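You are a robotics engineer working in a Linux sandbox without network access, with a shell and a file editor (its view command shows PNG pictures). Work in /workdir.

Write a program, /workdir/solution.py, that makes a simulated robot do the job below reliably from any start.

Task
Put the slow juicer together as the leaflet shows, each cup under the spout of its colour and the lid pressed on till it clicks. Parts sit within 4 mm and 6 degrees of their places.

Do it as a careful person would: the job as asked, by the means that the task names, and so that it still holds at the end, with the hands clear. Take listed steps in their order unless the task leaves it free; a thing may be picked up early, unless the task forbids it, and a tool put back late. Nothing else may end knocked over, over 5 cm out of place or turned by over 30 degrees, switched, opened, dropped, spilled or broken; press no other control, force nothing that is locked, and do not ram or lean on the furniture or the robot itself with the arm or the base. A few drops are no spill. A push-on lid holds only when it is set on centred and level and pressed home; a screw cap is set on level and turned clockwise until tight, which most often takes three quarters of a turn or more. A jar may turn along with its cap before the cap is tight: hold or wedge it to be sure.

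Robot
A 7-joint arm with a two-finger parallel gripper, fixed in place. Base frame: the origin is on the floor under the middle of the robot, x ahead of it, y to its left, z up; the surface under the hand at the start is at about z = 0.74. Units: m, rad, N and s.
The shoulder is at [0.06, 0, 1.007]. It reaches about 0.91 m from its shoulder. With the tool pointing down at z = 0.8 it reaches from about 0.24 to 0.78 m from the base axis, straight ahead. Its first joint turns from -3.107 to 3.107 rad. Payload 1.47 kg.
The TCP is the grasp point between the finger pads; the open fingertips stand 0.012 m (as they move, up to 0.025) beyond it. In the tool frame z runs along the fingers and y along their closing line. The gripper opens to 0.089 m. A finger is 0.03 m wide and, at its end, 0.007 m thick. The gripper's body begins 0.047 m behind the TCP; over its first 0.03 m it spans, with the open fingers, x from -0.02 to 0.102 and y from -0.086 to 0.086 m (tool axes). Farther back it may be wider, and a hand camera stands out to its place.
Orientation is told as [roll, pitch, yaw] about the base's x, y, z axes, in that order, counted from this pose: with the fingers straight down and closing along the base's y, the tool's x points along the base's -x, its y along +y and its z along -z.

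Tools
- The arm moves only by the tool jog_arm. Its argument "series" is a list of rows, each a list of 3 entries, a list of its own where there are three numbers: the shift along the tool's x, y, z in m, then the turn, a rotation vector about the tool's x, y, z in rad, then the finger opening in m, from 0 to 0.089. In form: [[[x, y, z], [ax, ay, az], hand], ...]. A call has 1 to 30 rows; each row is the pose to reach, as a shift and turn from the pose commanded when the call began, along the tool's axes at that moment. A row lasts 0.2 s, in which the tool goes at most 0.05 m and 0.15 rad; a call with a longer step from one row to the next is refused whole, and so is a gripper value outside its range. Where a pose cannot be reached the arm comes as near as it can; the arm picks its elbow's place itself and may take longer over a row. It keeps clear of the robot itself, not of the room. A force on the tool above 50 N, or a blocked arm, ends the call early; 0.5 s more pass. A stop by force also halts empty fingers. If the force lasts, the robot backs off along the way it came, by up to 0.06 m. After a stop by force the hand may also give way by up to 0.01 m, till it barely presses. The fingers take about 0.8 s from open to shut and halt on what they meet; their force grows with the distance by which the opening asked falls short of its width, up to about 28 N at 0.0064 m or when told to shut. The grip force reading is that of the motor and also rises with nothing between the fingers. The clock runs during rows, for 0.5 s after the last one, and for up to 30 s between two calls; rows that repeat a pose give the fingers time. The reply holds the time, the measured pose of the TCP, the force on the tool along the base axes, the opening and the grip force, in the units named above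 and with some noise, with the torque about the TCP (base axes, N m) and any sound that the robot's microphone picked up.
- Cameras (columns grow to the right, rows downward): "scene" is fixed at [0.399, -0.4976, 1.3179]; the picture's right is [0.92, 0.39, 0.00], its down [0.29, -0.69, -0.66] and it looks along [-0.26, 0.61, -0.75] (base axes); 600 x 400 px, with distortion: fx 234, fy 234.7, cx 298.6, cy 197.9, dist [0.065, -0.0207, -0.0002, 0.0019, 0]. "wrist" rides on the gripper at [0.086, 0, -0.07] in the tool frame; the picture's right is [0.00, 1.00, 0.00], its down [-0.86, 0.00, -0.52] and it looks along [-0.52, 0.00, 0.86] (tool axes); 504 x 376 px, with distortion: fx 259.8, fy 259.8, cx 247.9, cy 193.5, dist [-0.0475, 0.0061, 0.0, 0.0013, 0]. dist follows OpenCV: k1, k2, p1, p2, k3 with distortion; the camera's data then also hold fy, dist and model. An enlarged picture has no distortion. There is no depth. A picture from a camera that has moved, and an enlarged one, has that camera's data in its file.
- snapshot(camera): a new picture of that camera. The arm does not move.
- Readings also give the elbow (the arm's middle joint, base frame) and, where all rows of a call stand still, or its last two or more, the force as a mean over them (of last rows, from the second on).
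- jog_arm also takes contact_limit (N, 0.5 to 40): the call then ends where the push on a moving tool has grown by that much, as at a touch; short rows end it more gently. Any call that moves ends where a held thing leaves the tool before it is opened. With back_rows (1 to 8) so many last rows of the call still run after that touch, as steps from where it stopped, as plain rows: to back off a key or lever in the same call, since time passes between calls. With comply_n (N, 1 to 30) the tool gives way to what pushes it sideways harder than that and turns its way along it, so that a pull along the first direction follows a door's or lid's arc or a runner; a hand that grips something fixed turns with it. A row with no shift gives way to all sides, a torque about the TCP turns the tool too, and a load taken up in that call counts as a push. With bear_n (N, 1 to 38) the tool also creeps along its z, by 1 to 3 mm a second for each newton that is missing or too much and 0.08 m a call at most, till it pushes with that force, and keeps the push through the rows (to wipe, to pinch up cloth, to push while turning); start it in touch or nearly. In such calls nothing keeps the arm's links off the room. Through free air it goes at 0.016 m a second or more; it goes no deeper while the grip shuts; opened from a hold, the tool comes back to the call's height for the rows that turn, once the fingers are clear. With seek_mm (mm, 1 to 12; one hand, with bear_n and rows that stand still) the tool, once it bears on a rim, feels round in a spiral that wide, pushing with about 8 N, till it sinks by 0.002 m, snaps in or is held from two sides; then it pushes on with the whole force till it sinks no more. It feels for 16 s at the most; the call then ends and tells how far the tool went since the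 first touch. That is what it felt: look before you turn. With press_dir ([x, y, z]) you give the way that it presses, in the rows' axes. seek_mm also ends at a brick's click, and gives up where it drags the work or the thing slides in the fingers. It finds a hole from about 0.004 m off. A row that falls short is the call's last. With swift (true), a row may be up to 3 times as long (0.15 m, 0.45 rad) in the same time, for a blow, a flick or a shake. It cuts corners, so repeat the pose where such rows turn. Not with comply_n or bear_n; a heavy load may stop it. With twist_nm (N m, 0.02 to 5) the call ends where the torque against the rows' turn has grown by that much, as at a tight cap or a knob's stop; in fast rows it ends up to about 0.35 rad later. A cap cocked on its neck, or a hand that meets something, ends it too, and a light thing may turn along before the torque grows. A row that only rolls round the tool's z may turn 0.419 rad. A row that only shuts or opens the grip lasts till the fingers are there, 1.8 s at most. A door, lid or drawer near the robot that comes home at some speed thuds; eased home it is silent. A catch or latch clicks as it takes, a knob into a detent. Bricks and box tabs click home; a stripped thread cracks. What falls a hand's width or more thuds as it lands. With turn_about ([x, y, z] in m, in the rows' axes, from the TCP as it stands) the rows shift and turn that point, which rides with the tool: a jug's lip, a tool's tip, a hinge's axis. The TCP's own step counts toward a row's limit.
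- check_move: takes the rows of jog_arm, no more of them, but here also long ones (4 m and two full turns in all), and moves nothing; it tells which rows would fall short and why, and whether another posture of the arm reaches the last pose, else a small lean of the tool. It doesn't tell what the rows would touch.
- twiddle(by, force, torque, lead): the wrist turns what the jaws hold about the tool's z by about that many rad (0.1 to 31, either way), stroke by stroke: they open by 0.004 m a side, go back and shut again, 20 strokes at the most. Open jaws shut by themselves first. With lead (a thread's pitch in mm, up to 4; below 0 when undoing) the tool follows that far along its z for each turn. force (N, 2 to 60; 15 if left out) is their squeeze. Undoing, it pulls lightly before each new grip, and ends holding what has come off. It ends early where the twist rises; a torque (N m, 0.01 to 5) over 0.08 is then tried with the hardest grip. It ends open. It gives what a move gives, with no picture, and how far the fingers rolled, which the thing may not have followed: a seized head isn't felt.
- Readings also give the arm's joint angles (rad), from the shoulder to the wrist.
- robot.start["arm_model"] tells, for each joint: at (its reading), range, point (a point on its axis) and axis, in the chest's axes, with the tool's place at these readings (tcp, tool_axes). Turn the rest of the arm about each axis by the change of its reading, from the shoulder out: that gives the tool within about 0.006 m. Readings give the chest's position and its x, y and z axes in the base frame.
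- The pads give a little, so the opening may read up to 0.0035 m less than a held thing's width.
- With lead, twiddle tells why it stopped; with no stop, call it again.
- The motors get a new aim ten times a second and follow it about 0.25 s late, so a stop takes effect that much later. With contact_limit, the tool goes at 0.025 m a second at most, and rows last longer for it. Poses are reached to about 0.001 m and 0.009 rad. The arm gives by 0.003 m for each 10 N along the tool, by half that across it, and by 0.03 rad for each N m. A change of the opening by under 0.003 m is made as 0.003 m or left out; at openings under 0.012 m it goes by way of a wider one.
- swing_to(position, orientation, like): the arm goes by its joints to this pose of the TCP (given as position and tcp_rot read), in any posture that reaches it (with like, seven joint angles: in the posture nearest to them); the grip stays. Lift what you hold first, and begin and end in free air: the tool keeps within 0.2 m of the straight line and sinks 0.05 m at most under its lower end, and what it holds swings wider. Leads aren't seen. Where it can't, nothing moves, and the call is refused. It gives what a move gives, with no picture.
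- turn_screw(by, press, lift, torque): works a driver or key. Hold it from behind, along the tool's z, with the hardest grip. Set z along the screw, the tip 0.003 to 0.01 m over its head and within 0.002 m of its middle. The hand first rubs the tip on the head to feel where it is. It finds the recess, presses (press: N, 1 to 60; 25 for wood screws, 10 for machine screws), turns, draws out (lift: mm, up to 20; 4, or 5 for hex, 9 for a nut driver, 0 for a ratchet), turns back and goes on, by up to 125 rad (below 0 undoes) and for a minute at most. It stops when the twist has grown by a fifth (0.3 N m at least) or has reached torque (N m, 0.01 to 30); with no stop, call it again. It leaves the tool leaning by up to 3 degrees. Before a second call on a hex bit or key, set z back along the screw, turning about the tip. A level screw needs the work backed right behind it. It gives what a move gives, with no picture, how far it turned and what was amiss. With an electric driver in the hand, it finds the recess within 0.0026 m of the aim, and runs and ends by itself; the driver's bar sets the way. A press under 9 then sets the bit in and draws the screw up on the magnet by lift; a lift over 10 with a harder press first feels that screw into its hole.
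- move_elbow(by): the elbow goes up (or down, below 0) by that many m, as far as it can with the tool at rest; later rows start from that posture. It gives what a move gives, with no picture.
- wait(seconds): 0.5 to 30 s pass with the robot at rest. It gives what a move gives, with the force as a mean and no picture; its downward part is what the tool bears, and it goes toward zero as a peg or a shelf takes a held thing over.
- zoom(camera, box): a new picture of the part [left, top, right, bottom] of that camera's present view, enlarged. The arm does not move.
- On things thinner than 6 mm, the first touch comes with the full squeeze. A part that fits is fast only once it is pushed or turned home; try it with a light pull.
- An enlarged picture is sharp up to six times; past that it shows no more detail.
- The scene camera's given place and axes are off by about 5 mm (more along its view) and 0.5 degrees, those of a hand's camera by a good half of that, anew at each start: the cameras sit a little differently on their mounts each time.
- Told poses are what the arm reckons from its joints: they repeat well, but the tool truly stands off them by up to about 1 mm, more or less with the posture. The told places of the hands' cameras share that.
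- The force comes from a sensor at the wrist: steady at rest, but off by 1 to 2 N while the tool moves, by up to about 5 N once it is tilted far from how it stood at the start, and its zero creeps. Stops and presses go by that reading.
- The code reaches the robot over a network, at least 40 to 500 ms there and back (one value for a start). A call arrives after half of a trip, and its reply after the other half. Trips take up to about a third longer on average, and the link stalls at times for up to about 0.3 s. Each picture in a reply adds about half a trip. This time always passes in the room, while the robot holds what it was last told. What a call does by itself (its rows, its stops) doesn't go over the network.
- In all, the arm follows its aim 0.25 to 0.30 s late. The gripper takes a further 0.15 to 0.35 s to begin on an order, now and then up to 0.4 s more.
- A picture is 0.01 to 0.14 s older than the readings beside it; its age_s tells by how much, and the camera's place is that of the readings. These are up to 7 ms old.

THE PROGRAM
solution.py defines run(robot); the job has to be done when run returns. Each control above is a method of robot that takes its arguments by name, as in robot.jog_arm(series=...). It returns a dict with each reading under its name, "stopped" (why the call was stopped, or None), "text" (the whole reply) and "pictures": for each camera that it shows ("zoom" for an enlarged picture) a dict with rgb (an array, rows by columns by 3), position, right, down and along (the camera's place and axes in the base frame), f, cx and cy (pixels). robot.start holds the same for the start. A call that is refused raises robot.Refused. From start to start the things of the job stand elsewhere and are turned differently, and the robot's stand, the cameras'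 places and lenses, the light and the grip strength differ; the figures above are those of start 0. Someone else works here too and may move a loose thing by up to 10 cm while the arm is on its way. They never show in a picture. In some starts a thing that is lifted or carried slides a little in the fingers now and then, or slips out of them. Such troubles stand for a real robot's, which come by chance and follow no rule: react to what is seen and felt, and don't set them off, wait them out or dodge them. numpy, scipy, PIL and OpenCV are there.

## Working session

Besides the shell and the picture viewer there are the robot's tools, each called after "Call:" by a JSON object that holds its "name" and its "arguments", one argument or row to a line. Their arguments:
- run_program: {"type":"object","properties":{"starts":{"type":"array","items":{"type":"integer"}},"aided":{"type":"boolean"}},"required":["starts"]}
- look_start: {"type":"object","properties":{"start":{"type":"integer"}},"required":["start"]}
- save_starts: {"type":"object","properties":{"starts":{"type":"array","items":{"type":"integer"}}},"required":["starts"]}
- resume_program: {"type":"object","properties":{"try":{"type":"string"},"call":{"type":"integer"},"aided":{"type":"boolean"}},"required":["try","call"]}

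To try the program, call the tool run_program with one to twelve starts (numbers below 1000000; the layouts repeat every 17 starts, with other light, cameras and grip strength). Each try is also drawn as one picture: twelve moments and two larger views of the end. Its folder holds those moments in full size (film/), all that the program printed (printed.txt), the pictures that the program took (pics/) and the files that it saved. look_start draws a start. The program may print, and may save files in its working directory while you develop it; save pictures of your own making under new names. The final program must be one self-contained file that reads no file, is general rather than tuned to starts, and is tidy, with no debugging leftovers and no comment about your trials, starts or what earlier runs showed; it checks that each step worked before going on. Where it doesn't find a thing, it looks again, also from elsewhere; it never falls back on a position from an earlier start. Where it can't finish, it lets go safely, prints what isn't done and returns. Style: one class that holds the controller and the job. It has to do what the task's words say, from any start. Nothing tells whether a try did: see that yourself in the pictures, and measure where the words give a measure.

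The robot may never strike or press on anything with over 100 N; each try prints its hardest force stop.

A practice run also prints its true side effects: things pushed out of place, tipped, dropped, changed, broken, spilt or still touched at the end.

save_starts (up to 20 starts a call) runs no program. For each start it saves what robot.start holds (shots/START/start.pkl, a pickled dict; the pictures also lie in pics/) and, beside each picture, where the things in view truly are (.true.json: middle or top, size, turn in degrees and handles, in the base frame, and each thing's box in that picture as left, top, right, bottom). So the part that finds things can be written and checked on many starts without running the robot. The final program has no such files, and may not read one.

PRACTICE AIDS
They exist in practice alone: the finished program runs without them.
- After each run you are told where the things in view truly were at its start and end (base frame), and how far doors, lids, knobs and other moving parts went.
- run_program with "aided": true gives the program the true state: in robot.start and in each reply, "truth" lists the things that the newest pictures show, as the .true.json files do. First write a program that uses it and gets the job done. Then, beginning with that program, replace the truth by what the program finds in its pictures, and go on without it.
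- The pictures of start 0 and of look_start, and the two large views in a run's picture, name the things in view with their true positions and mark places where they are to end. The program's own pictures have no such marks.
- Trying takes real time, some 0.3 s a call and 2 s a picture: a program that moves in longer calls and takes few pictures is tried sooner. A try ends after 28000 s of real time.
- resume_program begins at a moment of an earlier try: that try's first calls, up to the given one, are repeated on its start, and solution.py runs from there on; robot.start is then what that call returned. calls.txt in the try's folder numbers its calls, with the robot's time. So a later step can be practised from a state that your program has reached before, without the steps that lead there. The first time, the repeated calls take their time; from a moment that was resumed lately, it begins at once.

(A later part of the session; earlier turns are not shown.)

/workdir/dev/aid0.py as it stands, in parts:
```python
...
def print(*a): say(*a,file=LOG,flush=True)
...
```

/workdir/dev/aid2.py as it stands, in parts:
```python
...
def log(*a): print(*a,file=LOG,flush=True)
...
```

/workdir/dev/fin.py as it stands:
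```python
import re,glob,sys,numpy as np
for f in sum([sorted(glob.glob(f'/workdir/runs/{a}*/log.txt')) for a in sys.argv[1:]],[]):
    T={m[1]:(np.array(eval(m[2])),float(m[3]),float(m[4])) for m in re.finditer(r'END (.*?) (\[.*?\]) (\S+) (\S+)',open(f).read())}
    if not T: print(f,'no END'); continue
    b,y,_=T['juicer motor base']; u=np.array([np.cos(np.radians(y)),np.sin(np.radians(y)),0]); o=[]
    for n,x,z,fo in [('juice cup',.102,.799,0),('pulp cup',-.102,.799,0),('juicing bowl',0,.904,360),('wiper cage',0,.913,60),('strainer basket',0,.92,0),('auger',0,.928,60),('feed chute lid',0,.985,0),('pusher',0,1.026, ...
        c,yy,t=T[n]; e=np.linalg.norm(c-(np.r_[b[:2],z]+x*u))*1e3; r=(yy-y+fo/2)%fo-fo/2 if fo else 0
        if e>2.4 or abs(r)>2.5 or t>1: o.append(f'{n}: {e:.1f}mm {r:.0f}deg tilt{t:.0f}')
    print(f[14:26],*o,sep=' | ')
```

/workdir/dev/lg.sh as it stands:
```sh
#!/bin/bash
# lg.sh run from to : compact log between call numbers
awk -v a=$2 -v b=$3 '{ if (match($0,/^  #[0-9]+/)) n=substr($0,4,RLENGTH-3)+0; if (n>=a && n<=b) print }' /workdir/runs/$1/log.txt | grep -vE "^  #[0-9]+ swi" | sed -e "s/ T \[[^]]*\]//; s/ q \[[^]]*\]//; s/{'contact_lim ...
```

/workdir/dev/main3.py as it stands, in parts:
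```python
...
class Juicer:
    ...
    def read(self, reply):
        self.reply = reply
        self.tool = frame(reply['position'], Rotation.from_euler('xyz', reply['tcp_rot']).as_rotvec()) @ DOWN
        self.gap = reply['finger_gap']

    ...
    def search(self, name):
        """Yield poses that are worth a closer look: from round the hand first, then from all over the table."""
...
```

```bash
cd /workdir; python dev/fin.py 032 2>&1 | tail -12; python dev/ev2.py 032 30 | cut -c1-520; dev/lg.sh 032_start146 104 130 170 | grep -v "^search"; grep -n "heard" runs/032_start146/log.txt | cut -c1-60,150-260
```

```text
032_start144
032_start145
032_start146 | wiper cage: 2392.0mm -26deg tilt90 | strainer basket: 307.9mm 0deg tilt0 | auger: 366.1mm -13deg tilt0 | feed chute lid: 472.7mm 0deg tilt0 | pusher: 529.1mm 0deg tilt0
032_start147
032_start148
032_start149 | wiper cage: 1.0mm 3deg tilt0
032_start150
032_start151
032_start152 | auger: 0.0mm -4deg tilt0
032_start153
032_start154
032_start155
== 032_start144 385  | still#58 pulp cup q0.21 e59 t0/0; L#77 1.09e2t0; plan pulp cup 0:10/1; SLIP#93 z[0.5449, 0.3003, 0.95]; L#113 0.23e135t96; L#122 0.35e441t96; L#131 0.69e1t96; plan pulp cup 0:70/19; check#142 q1.05 e1 t91/91; check#145 q1.08 e1 t91/90; stop#150; plan pulp cup 0:10/1; is_se#181 q1.18 e2 t0/0; check#203 bowl q0.69 e2 t1/0; check#276 auger q0.89 e1 t1/1; check#312 lid q0.73 e1 t0/0; check#314 lid q0.71 e1 t0/0; check#318 lid q0.72 e0 t0/1; check#352 pusher q0.66 e1 t0/0; check#354 pusher q0.7 e1
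== 032_start145 341  | check#64 pulp cup q0.93 e1 t4/5; SLIP#114 z[0.1493, 0.6811, 0.853]; L#135 1.05e2t0; plan cage 0:0/0; is_se#163 q1.19 e0 t0/0; check#241 lid q0.79 e0 t0/0; check#243 lid q0.79 e1 t1/0; still#272 pusher q0.11 e78 t0/0; L#291 1.0e3t0; plan pusher 0:5/0; is_se#320 q0.58 e1 t0/0 
== 032_start146 284 Stopped: the cage was not found. Not done: cage, s | #42 ['out of reach, approached as far as the arm can: row 1 (row 1: the arm is stretched; sho; SLIP#67 z[0.1764, 0.5087, 0.8774]; L#88 0.13e116t89; L#97 0.23e185t89; L#106 0.23e118t89; L#115 0.66e0t89; plan pulp cup 1:50/7; check#126 q0.93 e1 t90/89; check#129 q0.97 e1 t73/72; stop#134; plan pulp cup 0:20/2; is_se#163 q1.15 e1 t0/0; check#187 bowl q0.77 e0 t0/0; SLIP#207 z[0.2692, 0.6004, 1.0338]; L#272 0.04e2533t90 
== 032_start147 313  | still#85 bowl q0.37 e11 t0/0; L#104 1.15e2t0; plan bowl 0:0/0; check#121 q0.86 e2 t0/1; check#128 q0.6 e5 t0/1; check#128 q0.65 e4 t1/1; is_se#132 q0.93 e5 t0/0; check#237 lid q0.69 e2 t0/0; check#239 lid q0.74 e1 t0/0; check#242 lid q0.72 e1 t0/0 
== 032_start148 369  | still#30 juice cup q0.17 e28 t0/1; L#49 0.98e1t0; plan juice cup 0:20/3; is_se#77 q1.16 e2 t0/0; check#127 bowl q0.67 e8 t2/1; left bowl 8.5; check#134 bowl q0.75 e1 t3/0; check#203 auger q0.81 e2 t1/0; check#209 auger q0.82 e1 t2/1; check#211 auger q0.72 e1 t1/2; check#215 auger q0.74 e2 t1/1; check#239 lid q0.63 e13 t2/0; check#241 lid q0.65 e11 t0/0; check#246 lid q0.7 e1 t0/0; SLIP#276 z[0.5474, 0.1122, 0.8727]; L#297 0.78e2t98; plan pusher 0:60/14; check#308 q1.29 e1 t97/98; check#311 q1
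== 032_start149 383  | #42 ['out of reach, approached as far as the arm can: row 10 (row 10: the arm is stretched; s; SLIP#90 z[0.2664, 0.6064, 0.8945]; L#111 1.12e3t4; plan bowl 0:0/0; check#122 q1.43 e2 t4/4; check#125 q1.07 e2 t3/3; stop#132; check#133 q0.56 e1 t0/0; check#133 q0.72 e13 t2/0; is_se#137 q1.02 e2 t0/0; check#188 strainer q0.8 e3 t1/0; SLIP#234 z[0.6882, 0.1563, 0.9457]; L#255 1.07e3t0; plan lid 0:0/0; check#272 q0.64 e12 t1/0; check#277 q0.58 e3 t3/1; is_se#281 q1.25 e3 t0/0; SLIP#312 z[0.5966, 0.
== 032_start150 376  | still#30 juice cup q0.17 e37 t0/0; L#49 0.68e2t0; plan juice cup 0:10/1; is_se#76 q1.27 e3 t0/0; SLIP#146 z[0.2494, 0.5006, 0.8587]; L#167 0.89e2t7; plan cage 0:5/0; check#178 q1.21 e2 t7/7; check#181 q1.16 e2 t6/6; is_se#195 q1.35 e1 t0/0; check#218 strainer q0.78 e5 t1/0; left strainer 3.1; SLIP#237 z[0.4796, 0.2015, 1.0564]; L#257 0.81e3t0; plan auger 0:0/0; check#274 q0.75 e1 t1/2; check#276 q0.72 e2 t3/2; check#280 q0.76 e2 t1/0; stop#282; is_se#287 q0.84 e2 t0/0; check#304 lid q0.62 e2 
== 032_start151 293  | check#217 lid q0.65 e10 t1/0; check#219 lid q0.66 e3 t2/0; check#224 lid q0.79 e1 t0/0 
== 032_start152 291  | #68 ['out of reach, approached as far as the arm can: row 14 (row 14: the arm is stretched; s; #69 ['out of reach, approached as far as the arm can: row 1 (row 1: the arm is stretched; sho; check#157 strainer q0.79 e1 t1/0; check#175 auger q0.83 e1 t0/1; check#178 auger q0.78 e3 t2/2; check#180 auger q0.74 e2 t1/2; check#211 lid q0.66 e2 t2/1; check#213 lid q0.59 e39 t5/0; check#218 lid q0.75 e1 t0/1; check#266 pusher q0.8 e1 t0/0 
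== 032_start153 277  | check#98 bowl q0.59 e5 t1/1; check#98 bowl q0.59 e3 t2/1; check#172 auger q0.86 e1 t1/1; check#174 auger q0.83 e2 t1/1; check#204 lid q0.7 e1 t1/0; check#206 lid q0.63 e20 t2/0; check#209 lid q0.7 e1 t1/0 
== 032_start154 283  | check#95 bowl q0.78 e1 t1/0; check#100 bowl q0.76 e2 t1/1; check#208 lid q0.68 e11 t0/0; check#213 lid q0.79 e1 t0/0 
== 032_start155 282  | check#97 bowl q0.69 e2 t1/1; check#180 auger q0.74 e3 t1/1; check#180 auger q0.79 e2 t0/1; check#204 lid q0.71 e12 t1/0 
  #106 jog 2  [0.1205, 0.4117, 1.25] [-0.003, 0.447, -1.716] F [0.0, 0.0, 0.1] g 0.0788 0.0 
confirm pulp cup #107 q 0.26 d [-0.6 -2.6 -7.9] [ 2.6  2.1 -0. ] at [0.2583 0.448  0.7973] err [113.3  13.   29.3] ttilt 89 tilt 21.2 0.99
confirm pulp cup #107 q 0.30 d [ 0.5 -1.   1.5] [ 1. -0. -0.] at [0.2561 0.45   0.8056] err [111.1  15.   37.6] ttilt 89 tilt 157.4 0.99
likeness pulp cup [0.21 0.23]
  #109 jog 2  [0.251, 0.3753, 1.2506] [-0.004, 0.456, -2.042] F [-0.1, 0.1, 0.1] g 0.0788 0.0 
  #112 jog 2  [0.1307, 0.4148, 1.2499] [-0.002, 0.456, -1.735] F [-0.1, 0.0, 0.2] g 0.0788 0.1 
  #115 jog 2  [0.0054, 0.4185, 1.2495] [-0.004, 0.45, -1.44] F [-0.1, 0.1, -0.2] g 0.0788 0.1 
confirm pulp cup #116 q 0.97 d [ 0.3 -1.7 -0.3] [ 0.1  0.5 -0.1] at [0.1448 0.4351 0.7681] err [-0.2  0.1  0.1] ttilt 89 tilt 89.2 0.8
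confirm pulp cup #116 q 0.74 d [ 0.3 -4.2  2.9] [-0.1  1.6 -0. ] at [0.1448 0.4325 0.7705] err [-0.2 -2.5  2.5] ttilt 89 tilt 92.9 0.9
likeness pulp cup [0.66 0.57]
plan pulp cup 1 50.0 7.0 0.089
  #118 jog 4  [0.1482, 0.3677, 0.9424] [0.002, -0.681, 1.615] F [-0.1, 0.0, 0.2] g 0.0788 0.1 
still_there pulp cup #119 q 1.15 d [-0.1  0.4  1.1] [ 0.   0.5 -0. ] at [0.1447 0.4355 0.7687] err [-0.3  0.5  0.7] ttilt 89 tilt 89.7 0.92
  #120 jog 15 c8 [0.1478, 0.3688, 0.8073] [0.007, -0.688, 1.613] F [-0.2, 0.0, 0.2] g 0.0788 0.0 
  #121 jog 15 c5 [0.1481, 0.3919, 0.7767] [0.002, -0.698, 1.613] F [-0.1, 0.1, 0.3] g 0.0788 0.1 
still_there pulp cup #122 q 1.07 d [-0.4 -0.4 -0.6] [ 0.1 -0.  -0. ] at [0.1442 0.4352 0.7681] err [-0.8  0.2  0.1] ttilt 89 tilt 89.7 0.96
  #123 jog 2  [0.148, 0.3919, 0.7769] [0.002, -0.698, 1.613] F [-0.2, 0.2, 0.3] g 0.0569 17.2 
  #124 jog 4  [0.1479, 0.3925, 0.8189] [0.002, -0.698, 1.614] F [-0.1, -0.1, -0.5] g 0.0569 16.3 
  #125 jog 2  [0.1478, 0.3915, 0.8197] [0.002, -0.698, 1.614] F [-0.2, 0.0, -0.4] g 0.0569 16.9 
check_grip pulp cup #126 q 0.93 d [1.8 1.1 0.1] [0.  0.  0.3] at [0.1458 0.4358 0.8109] err [-0.2  0.8  0.9] ttilt 89 tilt 89.7 0.96
  #127 jog 3  [0.1477, 0.3916, 0.8429] [0.002, -0.698, 1.614] F [-0.3, 0.0, -0.5] g 0.0569 16.5 
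  #128 jog 10  [0.1481, 0.3983, 0.8442] [0.002, -0.412, 2.152] F [-0.1, -0.2, -0.4] g 0.0564 16.3 
check_grip pulp cup #129 q 0.97 d [-0.1 -0.1  0.2] [-0. -0. -0.] at [0.1259 0.4316 0.8235] err [-1.1  0.6  0.5] ttilt 72 tilt 73.3 0.96
  #130 jog 4  [0.1472, 0.3975, 0.88] [0.002, -0.412, 2.151] F [-0.2, -0.1, -0.6] g 0.0564 16.4 
219:  #207 jog 16  t 353.8 [0.2692, 0.6004, 1.0338] [0.005, eard: thud', 'stopped in row 8: the held thing left the tool; the commanded pose is now the measured one']
220:  #208 jog 2  t 355.4 [0.2694, 0.6003, 1.0337] [0.005, -['heard: thud']
```

```bash
cd /workdir; python - <<'EOF'
import re,glob
for f in sorted(glob.glob('runs/03[12]*/log.txt')):
    L=open(f).read().split('\n'); t0=None; hold=0; o=[]
    for i,l in enumerate(L):
        m=re.match(r'check_grip ([a-z ]+) #(\d+) q (\S+).*err (\[.*?\])',l); m2=re.match(r'check_grip ([a-z ]+) #(\d+) q (\S+).*err (\[.*?\])',L[i-1])
        if m and m2 and m[2]==m2[2] and float(m[3])>max(float(m2[3])+.105,.45): print(f[5:17],'WIDE',m[1],m[2],m2[3],m2[4],'->',m[3],m[4])
    J=[re.match(r'  #(\d+) (\w+) (\d+) (\{.*?\})? ?t (\S+) (\[.*?\]).* g (\S+) (\S+) q \[.*?\] ?(.*)',l) for l in L]; J=[m for m in J if m]
    for a,b in zip(J,J[1:]):
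        if float(b[8])>10 and float(a[8])<5: t0=float(b[5]); n0=int(b[1]); p0=eval(b[6])
        if 'left the tool' in b[9]:
            p=eval(b[6]); print(f[5:17],'slip',b[1],'calls since grip',int(b[1])-n0,'t',round(float(b[5])-t0,1),'gap',a[7],a[8],'dz',round(p[2]-p0[2],3),'dxy',round(((p[0]-p0[0])**2+(p[1]-p0[1])**2)**.5,3),'rows',b[3],re.search(r'row \d+',b[9])[0])
EOF
python dev/slips.py 02 2>/dev/null | tail -22 | cut -c1-170
```

```text
031_start142 WIDE lid 226 0.44 [-15.   -3.5  17.4] -> 0.91 [ 1.  -0.3 -0.1]
031_start142 slip 152 calls since grip 2 t 4.0 gap 0.0219 18.3 dz 0.036 dxy 0.093 rows 8 row 7
031_start142 slip 285 calls since grip 4 t 9.3 gap 0.0519 18.1 dz 0.163 dxy 0.21 rows 21 row 9
032_start144 WIDE auger 276 0.77 [ 2.  -0.3 -0. ] -> 0.89 [ 0.4 -0.4 -0.5]
032_start144 slip 93 calls since grip 8 t 12.8 gap 0.0573 18.9 dz 0.117 dxy 0.162 rows 10 row 10
032_start145 slip 114 calls since grip 1 t 1.6 gap 0.0059 27.0 dz 0.036 dxy 0.0 rows 4 row 4
032_start146 slip 67 calls since grip 8 t 11.8 gap 0.0571 18.8 dz 0.04 dxy 0.125 rows 25 row 9
032_start146 slip 207 calls since grip 8 t 13.3 gap 0.006 26.8 dz 0.216 dxy 0.257 rows 16 row 8
032_start148 slip 276 calls since grip 5 t 7.0 gap 0.052 18.2 dz 0.036 dxy 0.059 rows 19 row 6
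032_start149 WIDE bowl 133 0.56 [ 0.1 -0.3 -1.4] -> 0.72 [  3.3  -2.8 -12. ]
032_start149 slip 90 calls since grip 5 t 7.1 gap 0.005 27.1 dz 0.097 dxy 0.091 rows 9 row 8
032_start149 slip 234 calls since grip 1 t 2.1 gap 0.0504 16.6 dz 0.096 dxy 0.0 rows 9 row 7
032_start149 slip 312 calls since grip 5 t 6.3 gap 0.0511 18.7 dz 0.038 dxy 0.095 rows 17 row 8
032_start150 slip 146 calls since grip 5 t 7.6 gap 0.0061 27.3 dz 0.039 dxy 0.213 rows 17 row 17
032_start150 slip 237 calls since grip 7 t 9.1 gap 0.0216 16.5 dz 0.213 dxy 0.114 rows 15 row 12
025_start133 pulp cup call 65 legs [0.04, 0.07, 0.15, 0.35, 0.08, 0.07] total 0.75 up 0.030 dt 20.5 gap 0.0524 tilt after 95 
025_start133 pulp cup call 365 legs [0.11] total 0.11 up 0.112 dt 2.5 gap 0.0529 tilt after 89 thud
026_start132 pulp cup call 469 legs [0.08] total 0.08 up 0.084 dt 1.8 gap 0.0517 tilt after 0 
026_start132 pusher call 723 legs [0.04, 0.23] total 0.27 up 0.036 dt 5.3 gap 0.0476 tilt after 0 
026_start136 pulp cup call 473 legs [0.1] total 0.10 up 0.101 dt 2.2 gap 0.0531 tilt after 89 
026_start138 auger call 154 legs [0.04, 0.14] total 0.18 up 0.039 dt 4.4 gap 0.0151 tilt after 0 
027_start133 pulp cup call 56 legs [0.04] total 0.04 up 0.036 dt 1.5 gap 0.0517 tilt after 0 
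027_start133 cage call 138 legs [0.04, 0.2] total 0.24 up 0.039 dt 5.0 gap 0.0 tilt after 5 
028_start133 cage call 142 legs [0.05, 0.01, 0.02] total 0.09 up 0.074 dt 5.1 gap 0.0 tilt after 0 
028_start133 pusher call 356 legs [0.06, 0.01, 0.03, 0.03] total 0.13 up 0.092 dt 9.7 gap 0.0473 tilt after 85 
031_start142 auger call 152 legs [0.04, 0.09] total 0.13 up 0.036 dt 4.0 gap 0.0171 tilt after 0 
031_start142 pusher call 285 legs [0.04, 0.21, 0.13] total 0.37 up 0.163 dt 9.3 gap 0.048 tilt after 85 thud
032_start144 pulp cup call 93 legs [0.06, 0.0, 0.01, 0.04, 0.05, 0.13] total 0.28 up 0.117 dt 12.8 gap 0.0528 tilt after 96 thud
032_start145 cage call 114 legs [0.04] total 0.04 up 0.036 dt 1.6 gap 0.0 tilt after 0 
032_start146 pulp cup call 67 legs [0.04, 0.0, 0.0, 0.09, 0.0, 0.04] total 0.16 up 0.040 dt 11.8 gap 0.0528 tilt after 89 
032_start146 cage call 207 legs [0.04, 0.0, 0.0, 0.17, 0.18, 0.09] total 0.47 up 0.216 dt 13.3 gap 0.0 tilt after 90 thud
032_start148 pusher call 276 legs [0.04, 0.0, 0.0, 0.06] total 0.10 up 0.036 dt 7.0 gap 0.0484 tilt after 98 
032_start149 bowl call 90 legs [0.1, 0.0, 0.0, 0.09] total 0.19 up 0.097 dt 7.1 gap 0.0 tilt after 4 
032_start149 lid call 234 legs [0.1] total 0.10 up 0.096 dt 2.1 gap 0.0464 tilt after 0 
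032_start149 pusher call 312 legs [0.04, 0.0, 0.0, 0.09] total 0.14 up 0.038 dt 6.3 gap 0.0475 tilt after 0 
032_start150 cage call 146 legs [0.03, 0.0, 0.0, 0.21] total 0.25 up 0.039 dt 7.6 gap 0.0 tilt after 7 
032_start150 auger call 237 legs [0.03, 0.0, 0.0, 0.11, 0.17] total 0.33 up 0.213 dt 9.1 gap 0.0179 tilt after 0 thud
```

```bash
cd /workdir; ls; ls dev | head -100; cat dev/mk.sh; wc dev/main3.py; sed -n 1,330p dev/main3.py
```

```text
dev
log.txt
pics
runs
shots
solution.py
start0
a.png
aid0.py
aid1.py
aid2.py
b.png
ba.py
base.py
cal.pkl
cal0.npy
cal0.py
cal1.npy
cen.pkl
cols.pkl
data.py
ev.py
ev2.py
fin.py
fit_auger.pkl
fit_base.pkl
fit_bowl.pkl
fit_cage.pkl
fit_juice cup.pkl
fit_lid.pkl
fit_pusher.pkl
fit_strainer.pkl
geo.py
gr.py
hand.py
lg.sh
lk.py
lk2.py
ly.py
lying.pkl
m2.py
m_scene0.png
m_scene1.png
m_wrist0.png
m_wrist1.png
main0.py
main1.py
main2.py
main3.py
main3_before.py
mc.pkl
mk.sh
mont.py
mounts.pkl
mv.py
o0.txt
o1.txt
ov.py
res0.pkl
res1.pkl
rz.py
rz_auger.png
rz_base.png
rz_bowl.png
rz_cage.png
rz_juice-cup.png
rz_lid.png
rz_pusher.png
rz_strainer.png
rzm.py
short.sh
slips.py
sm.py
sol_018.py
t1.py
t10.py
t11.py
t12.py
t13.py
t14.py
t15.py
t16.py
t17.py
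t18.py
t19.py
t2.py
t20.py
t21.py
t22.py
t23.py
t24.py
t25.py
t26.py
t27.py
t28.py
t29.py
t3.py
t30.py
t31.py
t32.py
t33.py
t34.py
t35.py
t4.py
t5.py
t6.py
t7.py
#!/bin/bash
# mk.sh "DROP_P dict" "range" "LAY dict"
cd /workdir; ( cat dev/main3.py; echo "DROP_P=${1:-{'':0\}}"; echo "DROP_RANGE=${2:-(.05,.6)}"; echo "LAY=${3:-dict()}"; cat dev/aid2.py ) > solution.py; python -c "import solution as s; print(s.DROP_P, s.DROP_RANGE, s.LAY)"
 1005  6509 52835 dev/main3.py
"""Put the slow juicer together, guided by the wrist camera and the force sensor.

Poses are 4 x 4 matrices in the robot's base frame. A part's frame lies in the middle of its foot, with z up its
axis and x toward the orange side. A grip is the tool's pose in the frame of the part that it holds.
"""
from collections import namedtuple

import cv2
import numpy as np
from scipy.spatial.transform import Rotation

X, Y, Z = np.eye(3)
TABLE, TRAY_RIM = .74, .753
AZIMUTHS, RADII = (-1.15, 1.75), (.24, .9)
inverse = np.linalg.inv


# Geometry

def frame(shift=(0, 0, 0), turn=(0, 0, 0)):
    shift, turn = np.broadcast_arrays(np.asarray(shift, float), np.asarray(turn, float))
    pose = np.zeros(shift.shape[:-1] + (4, 4))
    pose[..., :3, :3] = Rotation.from_rotvec(turn.reshape(-1, 3).copy()).as_matrix().reshape(*shift.shape, 3)
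    pose[..., :3, 3] = shift
    pose[..., 3, 3] = 1
    return pose


def turned(axis, angle):
    return frame(turn=np.multiply.outer(angle, axis))


def raised(pose, by):
    return frame(np.multiply.outer(by, Z)) @ pose


def turn_of(pose):
    return Rotation.from_matrix(pose[..., :3, :3]).as_rotvec()


def moved(pose, points):
    return points @ np.swapaxes(pose[..., :3, :3], -1, -2) + pose[..., None, :3, 3]


def apart(pose, other):
    """The distance between two poses, seen from above."""
    return np.linalg.norm(pose[..., :2, 3] - other[..., :2, 3], axis=-1)


def tilt_of(pose):
    return np.arccos(pose[..., 2, 2].clip(-1, 1))


def is_toppled(pose):
    return tilt_of(pose) > .8


def is_upturned(pose):
    return tilt_of(pose) > 2.4


def levelled(pose):
    return frame(pose[:3, 3], np.arctan2(pose[1, 0] - pose[0, 1], pose[0, 0] + pose[1, 1]) * Z)


def wrap(angle):
    return (angle + np.pi) % (2 * np.pi) - np.pi


def hoop(radius, height, x=0, count=12):
    angle = np.arange(count) * 2 * np.pi / count
    return np.c_[x + radius * np.cos(angle), radius * np.sin(angle), np.full(count, height)]


# The hand

DOWN = turned(Y, np.pi)
CAMERA = np.array([[0, -.8555, -.5177, .086], [1, 0, 0, 0], [0, -.5177, .8555, -.07], [0, 0, 0, 1]])
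BODY_BALLS = np.array([(x, y, z, .015) for y in (-.035, 0, .035) for x, z in (
    (-.008, -.062), (.015, -.062), (.04, -.062), (.065, -.062), (.087, -.062), (.087, -.09),
    (-.022, -.078), (-.045, -.089), (-.045, -.11))] + [(0, 0, z, .05) for z in (-.13, -.17, -.21, -.25)])


def fingertip(gap):
    """How far the fingertips stand beyond the grasp point."""
    return np.sqrt(.055 ** 2 - (gap / 2 - .009) ** 2) - .030


def finger_balls(gap):
    """Balls (x, y, z, radius) that cover the fingers and their links."""
    tip, balls = fingertip(gap), []
    for side in (-1, 1):
        balls += [(x, side * (gap / 2 + .0045 + .07 * back), tip - back, .0055 + .07 * back)
                  for x in (-.011, 0, .011) for back in (.005, .012, .02, .028, .036)]
        pivot = side * (gap / 2 + .013), tip - .045
        for root in ((side * (.05 + .25 * gap), tip - .072), (side * .015, -.065)):
            balls += [(x, y, z, .012) for x in (-.005, .005) for y, z in np.linspace(pivot, root, 5)]
    return np.array(balls)


# The parts

Shape = namedtuple('Shape', 'edges wall solid colour marks usual')
Part = namedtuple('Part', 'height solids seat entry floor wall width depth folds lying')


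def rims(profile, x=0, clear=False, ring=False):
    """Edge samples (point, direction, the two faces that meet there) of a turned profile of (radius, height)."""
    out = hoop(1, 0, count=48)
    first, last = (profile[-1], profile[0]) if ring else ((0, profile[0][1]), (0, profile[-1][1]))
    faces = [dr * Z - dz * out for dr, dz in np.diff([first, *profile, last], axis=0)]
    return np.vstack([np.stack([x * X + r * out + z * Z, np.cross(Z, out), *((out, -out) if clear else faces[k:k + 2])], 1)
                      for k, (r, z) in enumerate(profile)])


def bar(start, end, *faces):
    span = np.subtract(end, start)
    length = np.linalg.norm(span)
    return np.array([[start + share * span, span / length, *faces] for share in np.linspace(.12, .88, int(length / 3) + 1)])


def spout(near, far, half, bottom, top):
    levels = (bottom, -Z), (top, Z)
    return np.vstack([bar((near, y, z), (far, y, z), y * Y, face) for y in (-half, half) for z, face in levels]
                     + [bar((far, -half, z), (far, half, z), far * X, face) for z, face in levels])


def shape(edges, wall, colour, marks, usual, solid=True):
    """How a part looks, from mm: its sharp edges, its round wall, points of a known colour and its usual match."""
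    edges = np.vstack(edges)
    edges[:, 0] /= 1000
    slices = [(r / 1000, z / 1000, (b[0] - a[0]) / (b[1] - a[1])) for a, b in zip(wall, wall[1:]) if a[1] != b[1]
              for r, z in np.linspace(a, b, int(abs(b[1] - a[1]) / 5) + 4)[1:-1]]
    return Shape(edges, np.array(slices), solid, np.array(colour), marks / 1000, usual)


# Least and most of log red/green, log green/blue and brightness.
ORANGE = (.28, .45, 0), (1, 3, 2)
GREEN = (-1, .3, 0), (-.2, 2, 2)
BROWN = (.06, .02, 0), (.4, .22, 1.38)
GREY = (-.16, -.12, 0), (.2, .14, 1.5)
BLACK = (-.16, -.12, 1.1), (.12, .11, 1.38)

AXIS = np.linspace((0, 0, 10), (0, 0, 85), 12)
CUP = [(26, 95), (28.8, 95), (26.9, 2)]
RING = [(27.8, 16), (32.1, 17.5)]
POSTS = [bar(foot, foot + 40 * Z, Z, -Z) for side in (-.1, .1) for foot in moved(turned(Z, side), hoop(51, 10, count=6))]
SHAPES = {
    'base': shape([rims([(58.9, 140.5), (62.7, 142)], clear=True), rims(RING, 102, True), rims(RING, -102, True)],
                  [(62.7, 142), (62, 12)], ORANGE, hoop(30, 16, 102), .45),
    'juice cup': shape([rims(CUP)], CUP, ORANGE, AXIS, .42),
    'cage': shape([rims([(49.5, 68.2), (52.7, 68.1), (52.7, 52), (48.9, 52.3)], ring=True),
                   rims([(48.9, 8), (52.9, 8), (52.9, 0), (48.9, 0)], ring=True), *POSTS],
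                  [(52.7, 68), (52.7, 52)], GREEN, hoop(51.4, 66), .35, solid=False),
    'strainer': shape([rims([(42.5, 82), (46.7, 82), (46.7, 64), (30, 1)])],
                      [(46.7, 82), (46.7, 64), (44, 64), (30, 1)], BLACK, hoop(44.8, 80), .4),
    'lid': shape([rims([(21.4, 123.4), (25.4, 125), (25.4, 56.4), (55.8, 55.5), (56.9, 14.4), (62.5, 15.6), (62.2, 5)],
                       clear=True)], [(25.4, 124), (25.4, 56)], GREY, hoop(60, 12), .28, solid=False),
    'bowl': shape([rims([(54.6, 58), (57.8, 57.5), (57.5, 1), (54.4, 4.1), (7.3, 2.6)], clear=True),
                   spout(60, 95.3, 7.3, 14.3, 26.3), spout(-60, -95.5, 12.5, 12.3, 28)],
                  [(57.8, 57), (57.8, 1)], ORANGE, hoop(4, 22, 80), .28, solid=False),
    'auger': shape([rims([(9, 91.4), (11, 89.2), (11, 70.4), (28, 56.4), (20, 0)])],
                   [(11, 89), (11, 70), (28, 56), (20.5, 0)], BROWN, np.vstack([hoop(19, 55), AXIS[:4]]), .33),
    'pusher': shape([rims([(22, 88.2), (25.9, 84), (25.9, 66), (20, 66), (20.1, 3)])],
                    [(25.9, 84), (25.9, 66), (20, 66), (20, 3)], BLACK, AXIS, .36),
    'pulp cup': shape([rims(CUP)], CUP, GREY, hoop(20, 85), .42),
}

# solids: the cylinders (x, radius, bottom, top) that hold the part; seat: its place (x, z) on the base;
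# entry: the height at which it meets the others; floor: the height that the fingers must stay above;
# wall: the radius at which it is pinched, 0 to take it round; width, depth: of the grip; folds: its symmetry;
# lying: its tilt and the height of its middle when it lies on its side.
PARTS = {
    'base': Part(.166, [(0, .063, 0, .143), (.03, .04, 0, .16), (-.03, .04, 0, .16), (.09, .06, 0, .016),
                        (-.09, .06, 0, .016)], (0, 0), 0, 0, 0, 0, 0, 1, (1.57, .063)),
    'juice cup': Part(.095, [(0, .029, 0, .095)], (.102, .012), .016, 0, 0, .057, .024, 36, (1.55, .028)),
    'pulp cup': Part(.095, [(0, .029, 0, .095)], (-.102, .012), .016, 0, 0, .057, .024, 36, (1.55, .028)),
    'bowl': Part(.058, [(0, .058, 0, .058), (.08, .018, 0, .025), (-.08, .02, 0, .03)],
                 (0, .135), .166, .160, .0562, .005, .028, 1, (1.57, .058)),
    'cage': Part(.068, [(0, .053, 0, .068)], (0, .139), .193, .193, .0513, .006, .020, 6, (1.57, .053)),
    'strainer': Part(.082, [(0, .047, 0, .082)], (0, .139), .207, .207, .0447, .007, .018, 36, (1.31, .039)),
    'auger': Part(.091, [(0, .031, 0, .065), (0, .011, 0, .091)], (0, .143), .221, 0, 0, .022, .019, 36, (1.45, .03)),
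    'lid': Part(.125, [(0, .063, 0, .057), (0, .026, 0, .125)], (0, .1845), .193, 0, 0, .051, .040, 36, (1.72, .054)),
    'pusher': Part(.088, [(0, .026, 0, .088)], (0, .2415), .308, .308, 0, .052, .019, 36, (1.48, .024)),
}
STEPS = list(PARTS)[1:]
CUPS = STEPS[:2]

# How far a pose may be off, as shifts and turns.
STANDING = [.005, .005, .003, .01, .01, .1]
FALLEN = [.005, .005, .005, .06, .06, .1]
HELD = [.0015, .0015, .005, .01, .02, .03]
SLID = [.004, .003, .02, .02, .15, .05]
SEATED = [.0015, .0015, .004, .01, .01, .03]
MOUNT = [.002, .002, .002, .005, .005, .005]

# The least match at which a part counts as being where it was looked for.
PRESENT = .45


def middle_of(name):
    return frame(PARTS[name].height / 2 * Z)


def flip_of(name):
    return frame(PARTS[name].height * Z, np.pi * X)


# Matching shapes with pictures

View = namedtuple('View', 'camera focal centre edges colours')


def project(view, points):
    return points[..., :2] / np.maximum(points[..., 2:], .005) * view.focal + view.centre


def sample(image, pixels):
    batches = np.array_split(np.float32(pixels.reshape(len(pixels), -1, 2)), len(pixels) // 30000 + 1)
    return np.vstack([cv2.remap(image, some, None, cv2.INTER_LINEAR) for some in batches]).reshape(*pixels.shape[:-1], -1)


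def digest(picture, gap):
    """Reduce a picture to thin edges and colours, each with a last layer that is 0 on the fingers."""
    camera = frame(picture['position'])
    camera[:3, :3] = np.transpose([picture[axis] for axis in ('right', 'down', 'along')])
    view = View(camera, picture['f'], np.array([picture['cx'], picture['cy']]), None, None)
    rgb = picture['rgb'].astype(np.float32)
    tone = cv2.GaussianBlur(np.log(rgb + 80), (0, 0), 1)
    slope = ((cv2.Sobel(tone, -1, 1, 0) + 1j * cv2.Sobel(tone, -1, 0, 1)) ** 2).mean(2)
    size, angle = abs(slope), np.angle(slope)
    pixels, across = np.dstack(np.indices(size.shape)[::-1]), np.dstack([np.cos(angle / 2), np.sin(angle / 2)])
    ridge = size >= np.maximum(sample(size, pixels + across), sample(size, pixels - across))[..., 0]
    strength = 1.5 * ridge * size / (size + 16 * np.percentile(size, 30) + 1e-6)
    edges = cv2.GaussianBlur(np.dstack([strength, strength * np.cos(angle), strength * np.sin(angle)]), (0, 0), .6)
    colours = cv2.GaussianBlur(np.log(rgb + 10), (0, 0), 1.5) @ [[1, 0, .1], [-1, 1, .1], [0, -1, .1]]
    free, balls = np.ones(size.shape, np.uint8), finger_balls(gap)
    places = moved(inverse(CAMERA), balls[:, :3])
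    for pixel, radius in zip(project(view, places), view.focal * balls[:, 3] / places[:, 2]):
        cv2.circle(free, pixel.astype(int).tolist(), int(radius) + 2, 0, -1)
    return view._replace(edges=np.float32(np.dstack([edges, free])), colours=np.float32(np.dstack([colours, free])))


def outline(name, eyes, stride):
    """Points and directions of a part's edges and contours, and whether they show from these eyes."""
    model, eyes = SHAPES[name], eyes[:, None]
    points, along, *faces = model.edges[::stride].swapaxes(0, 1)
    seen = np.any([((eyes - points) * face).sum(-1) > 0 for face in faces], axis=0)
    radius, height, slope = np.tile(model.wall[::stride], (2, 1)).T
    graze = (radius + slope * (eyes[..., 2] - height)) / np.hypot(eyes[..., 0], eyes[..., 1])
    angle = np.arctan2(eyes[..., 1], eyes[..., 0]) + np.repeat([1, -1], len(radius) // 2) * np.arccos(graze.clip(-1, 1))
    out = np.dstack([np.cos(angle), np.sin(angle), 0 * angle])
    points = np.hstack([np.tile(points, (len(eyes), 1, 1)), out * radius[:, None] + np.outer(height, Z)])
    along = np.hstack([np.tile(along, (len(eyes), 1, 1)), out * slope[:, None] + Z])
    seen = np.hstack([seen, abs(graze) < .9])
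    ray = eyes - points
    flat, drift = points[..., 0] + 1j * points[..., 1], (ray[..., 0] + 1j * ray[..., 1]) / ray[..., 2]
    for radius, height, _ in model.wall if model.solid else ():
        rise = height - points[..., 2]
        seen &= (rise * ray[..., 2] <= 0) | (abs(flat + rise * drift) > radius - .0005)
    return points, along, seen


def blank(view, name, pose, mount):
    """Blank a known part's outline out of a view, so that it is not taken for another's."""
    placing = inverse(view.camera @ mount) @ pose
    points, along, seen = (values[0] for values in outline(name, inverse(placing)[None, :3, 3], 1))
    ends = moved(placing, np.array([points - .004 * along, points + .004 * along]))
    seen &= ends[..., 2].min(0) > .03
    for start, end, depth in zip(*project(view, ends[:, seen]).round().astype(int).tolist(), ends[0, seen, 2]):
        cv2.line(view.edges, start, end, (0, 0, 0, 0), int(.003 * view.focal / depth) + 1)


def trace(name, view, placings, reach, stride=1):
    """For a part at these poses in the camera's frame, find the edges within reach (pixels) of its outline."""
    points, along, seen = outline(name, inverse(placings)[:, :3, 3], stride)
    pixels = project(view, moved(placings, points))
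    way = project(view, moved(placings, points + .001 * along)) - pixels
    angle = np.arctan2(way[..., :1], -way[..., 1:]).astype(np.float32)
    normals = np.dstack([np.cos(angle), np.sin(angle)])
    offsets = np.arange(-int(2.2 * reach), int(2.2 * reach) + 1, dtype=np.float32)
    across = np.float32(pixels)[:, :, None] + offsets[:, None] * normals[:, :, None]
    strength, cos, sin, free = np.moveaxis(sample(view.edges, across), -1, 0)
    agree = (cos * np.cos(2 * angle) + sin * np.sin(2 * angle)) / (strength + 1e-6)
    support = strength * np.maximum(agree, 0) ** 8 * np.exp(-.5 * (offsets / reach) ** 2)
    shift = (support ** 2 * offsets).sum(-1) / ((support ** 2).sum(-1) + 1e-6)
    seen &= free.min(-1) > .5
    return points, normals, np.minimum(support.max(-1), 1) * seen, shift, seen


def edge_match(name, views, poses, mount, reach=1.2, stride=1, doubt=30):
    """How well the outline is borne out at each pose; about 1 where the part really is."""
    matches = []
    for some in np.array_split(poses, len(poses) // 500 + 1):
        traces = [trace(name, view, inverse(view.camera @ mount) @ some, reach, stride)[2::2] for view in views]
        found, shown = np.sum(traces, axis=(0, 3))
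        matches.append(found / (shown + doubt / stride) / SHAPES[name].usual)
    return np.concatenate(matches)


def colour_match(name, views, poses, mount):
    model, hits, shown = SHAPES[name], .5, 1
    for view in views:
        found = sample(view.colours, project(view, moved(inverse(view.camera @ mount) @ poses, model.marks)))
        excess = np.maximum(model.colour[0] - found[..., :3], found[..., :3] - model.colour[1]).max(-1)
        hits, shown = hits + ((1 - excess / .06).clip(0, 1) * found[..., 3]).sum(1), shown + found[..., 3].sum(1)
    return hits / shown


def likeness(name, views, poses, mount, reach=1.2, stride=1):
    """Outline and colour together. Poses that show in several views count for more, those sunk in the table less."""
    edges = np.minimum(edge_match(name, views, poses, mount, reach, stride, 120), reach)
    sunk = moved(poses, SHAPES[name].edges[::4, 0])[..., 2].min(1) < TABLE - .014
    return edges * np.minimum(.1 + colour_match(name, views, poses, mount), 1) / (1 + 2 * sunk)


def varied(poses, mount, changes, pivot):
    """Apply changes: six numbers for the part, about the pivot, and perhaps six more for the camera's mount."""
    if changes.shape[-1] > 6:
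        mount = mount @ frame(changes[..., 6:9], changes[..., 9:])
    return poses @ pivot @ frame(changes[..., :3], changes[..., 3:6]) @ inverse(pivot), mount


def fit(name, views, poses, mount, spread, steps, pivot=np.eye(4), widest=4):
    """Pull outlines onto the pictures' edges. Steps are departures from the poses, in units of the spread."""
    count = len(spread)
    for reach in np.geomspace(widest, 1.1, 3 * widest):
        parts, mounts = varied(poses, mount, (steps + .01 * np.eye(count + 1, count, -1)[:, None]) * spread, pivot)
        stiffness, pull = np.eye(count), -steps
        for view in views:
```

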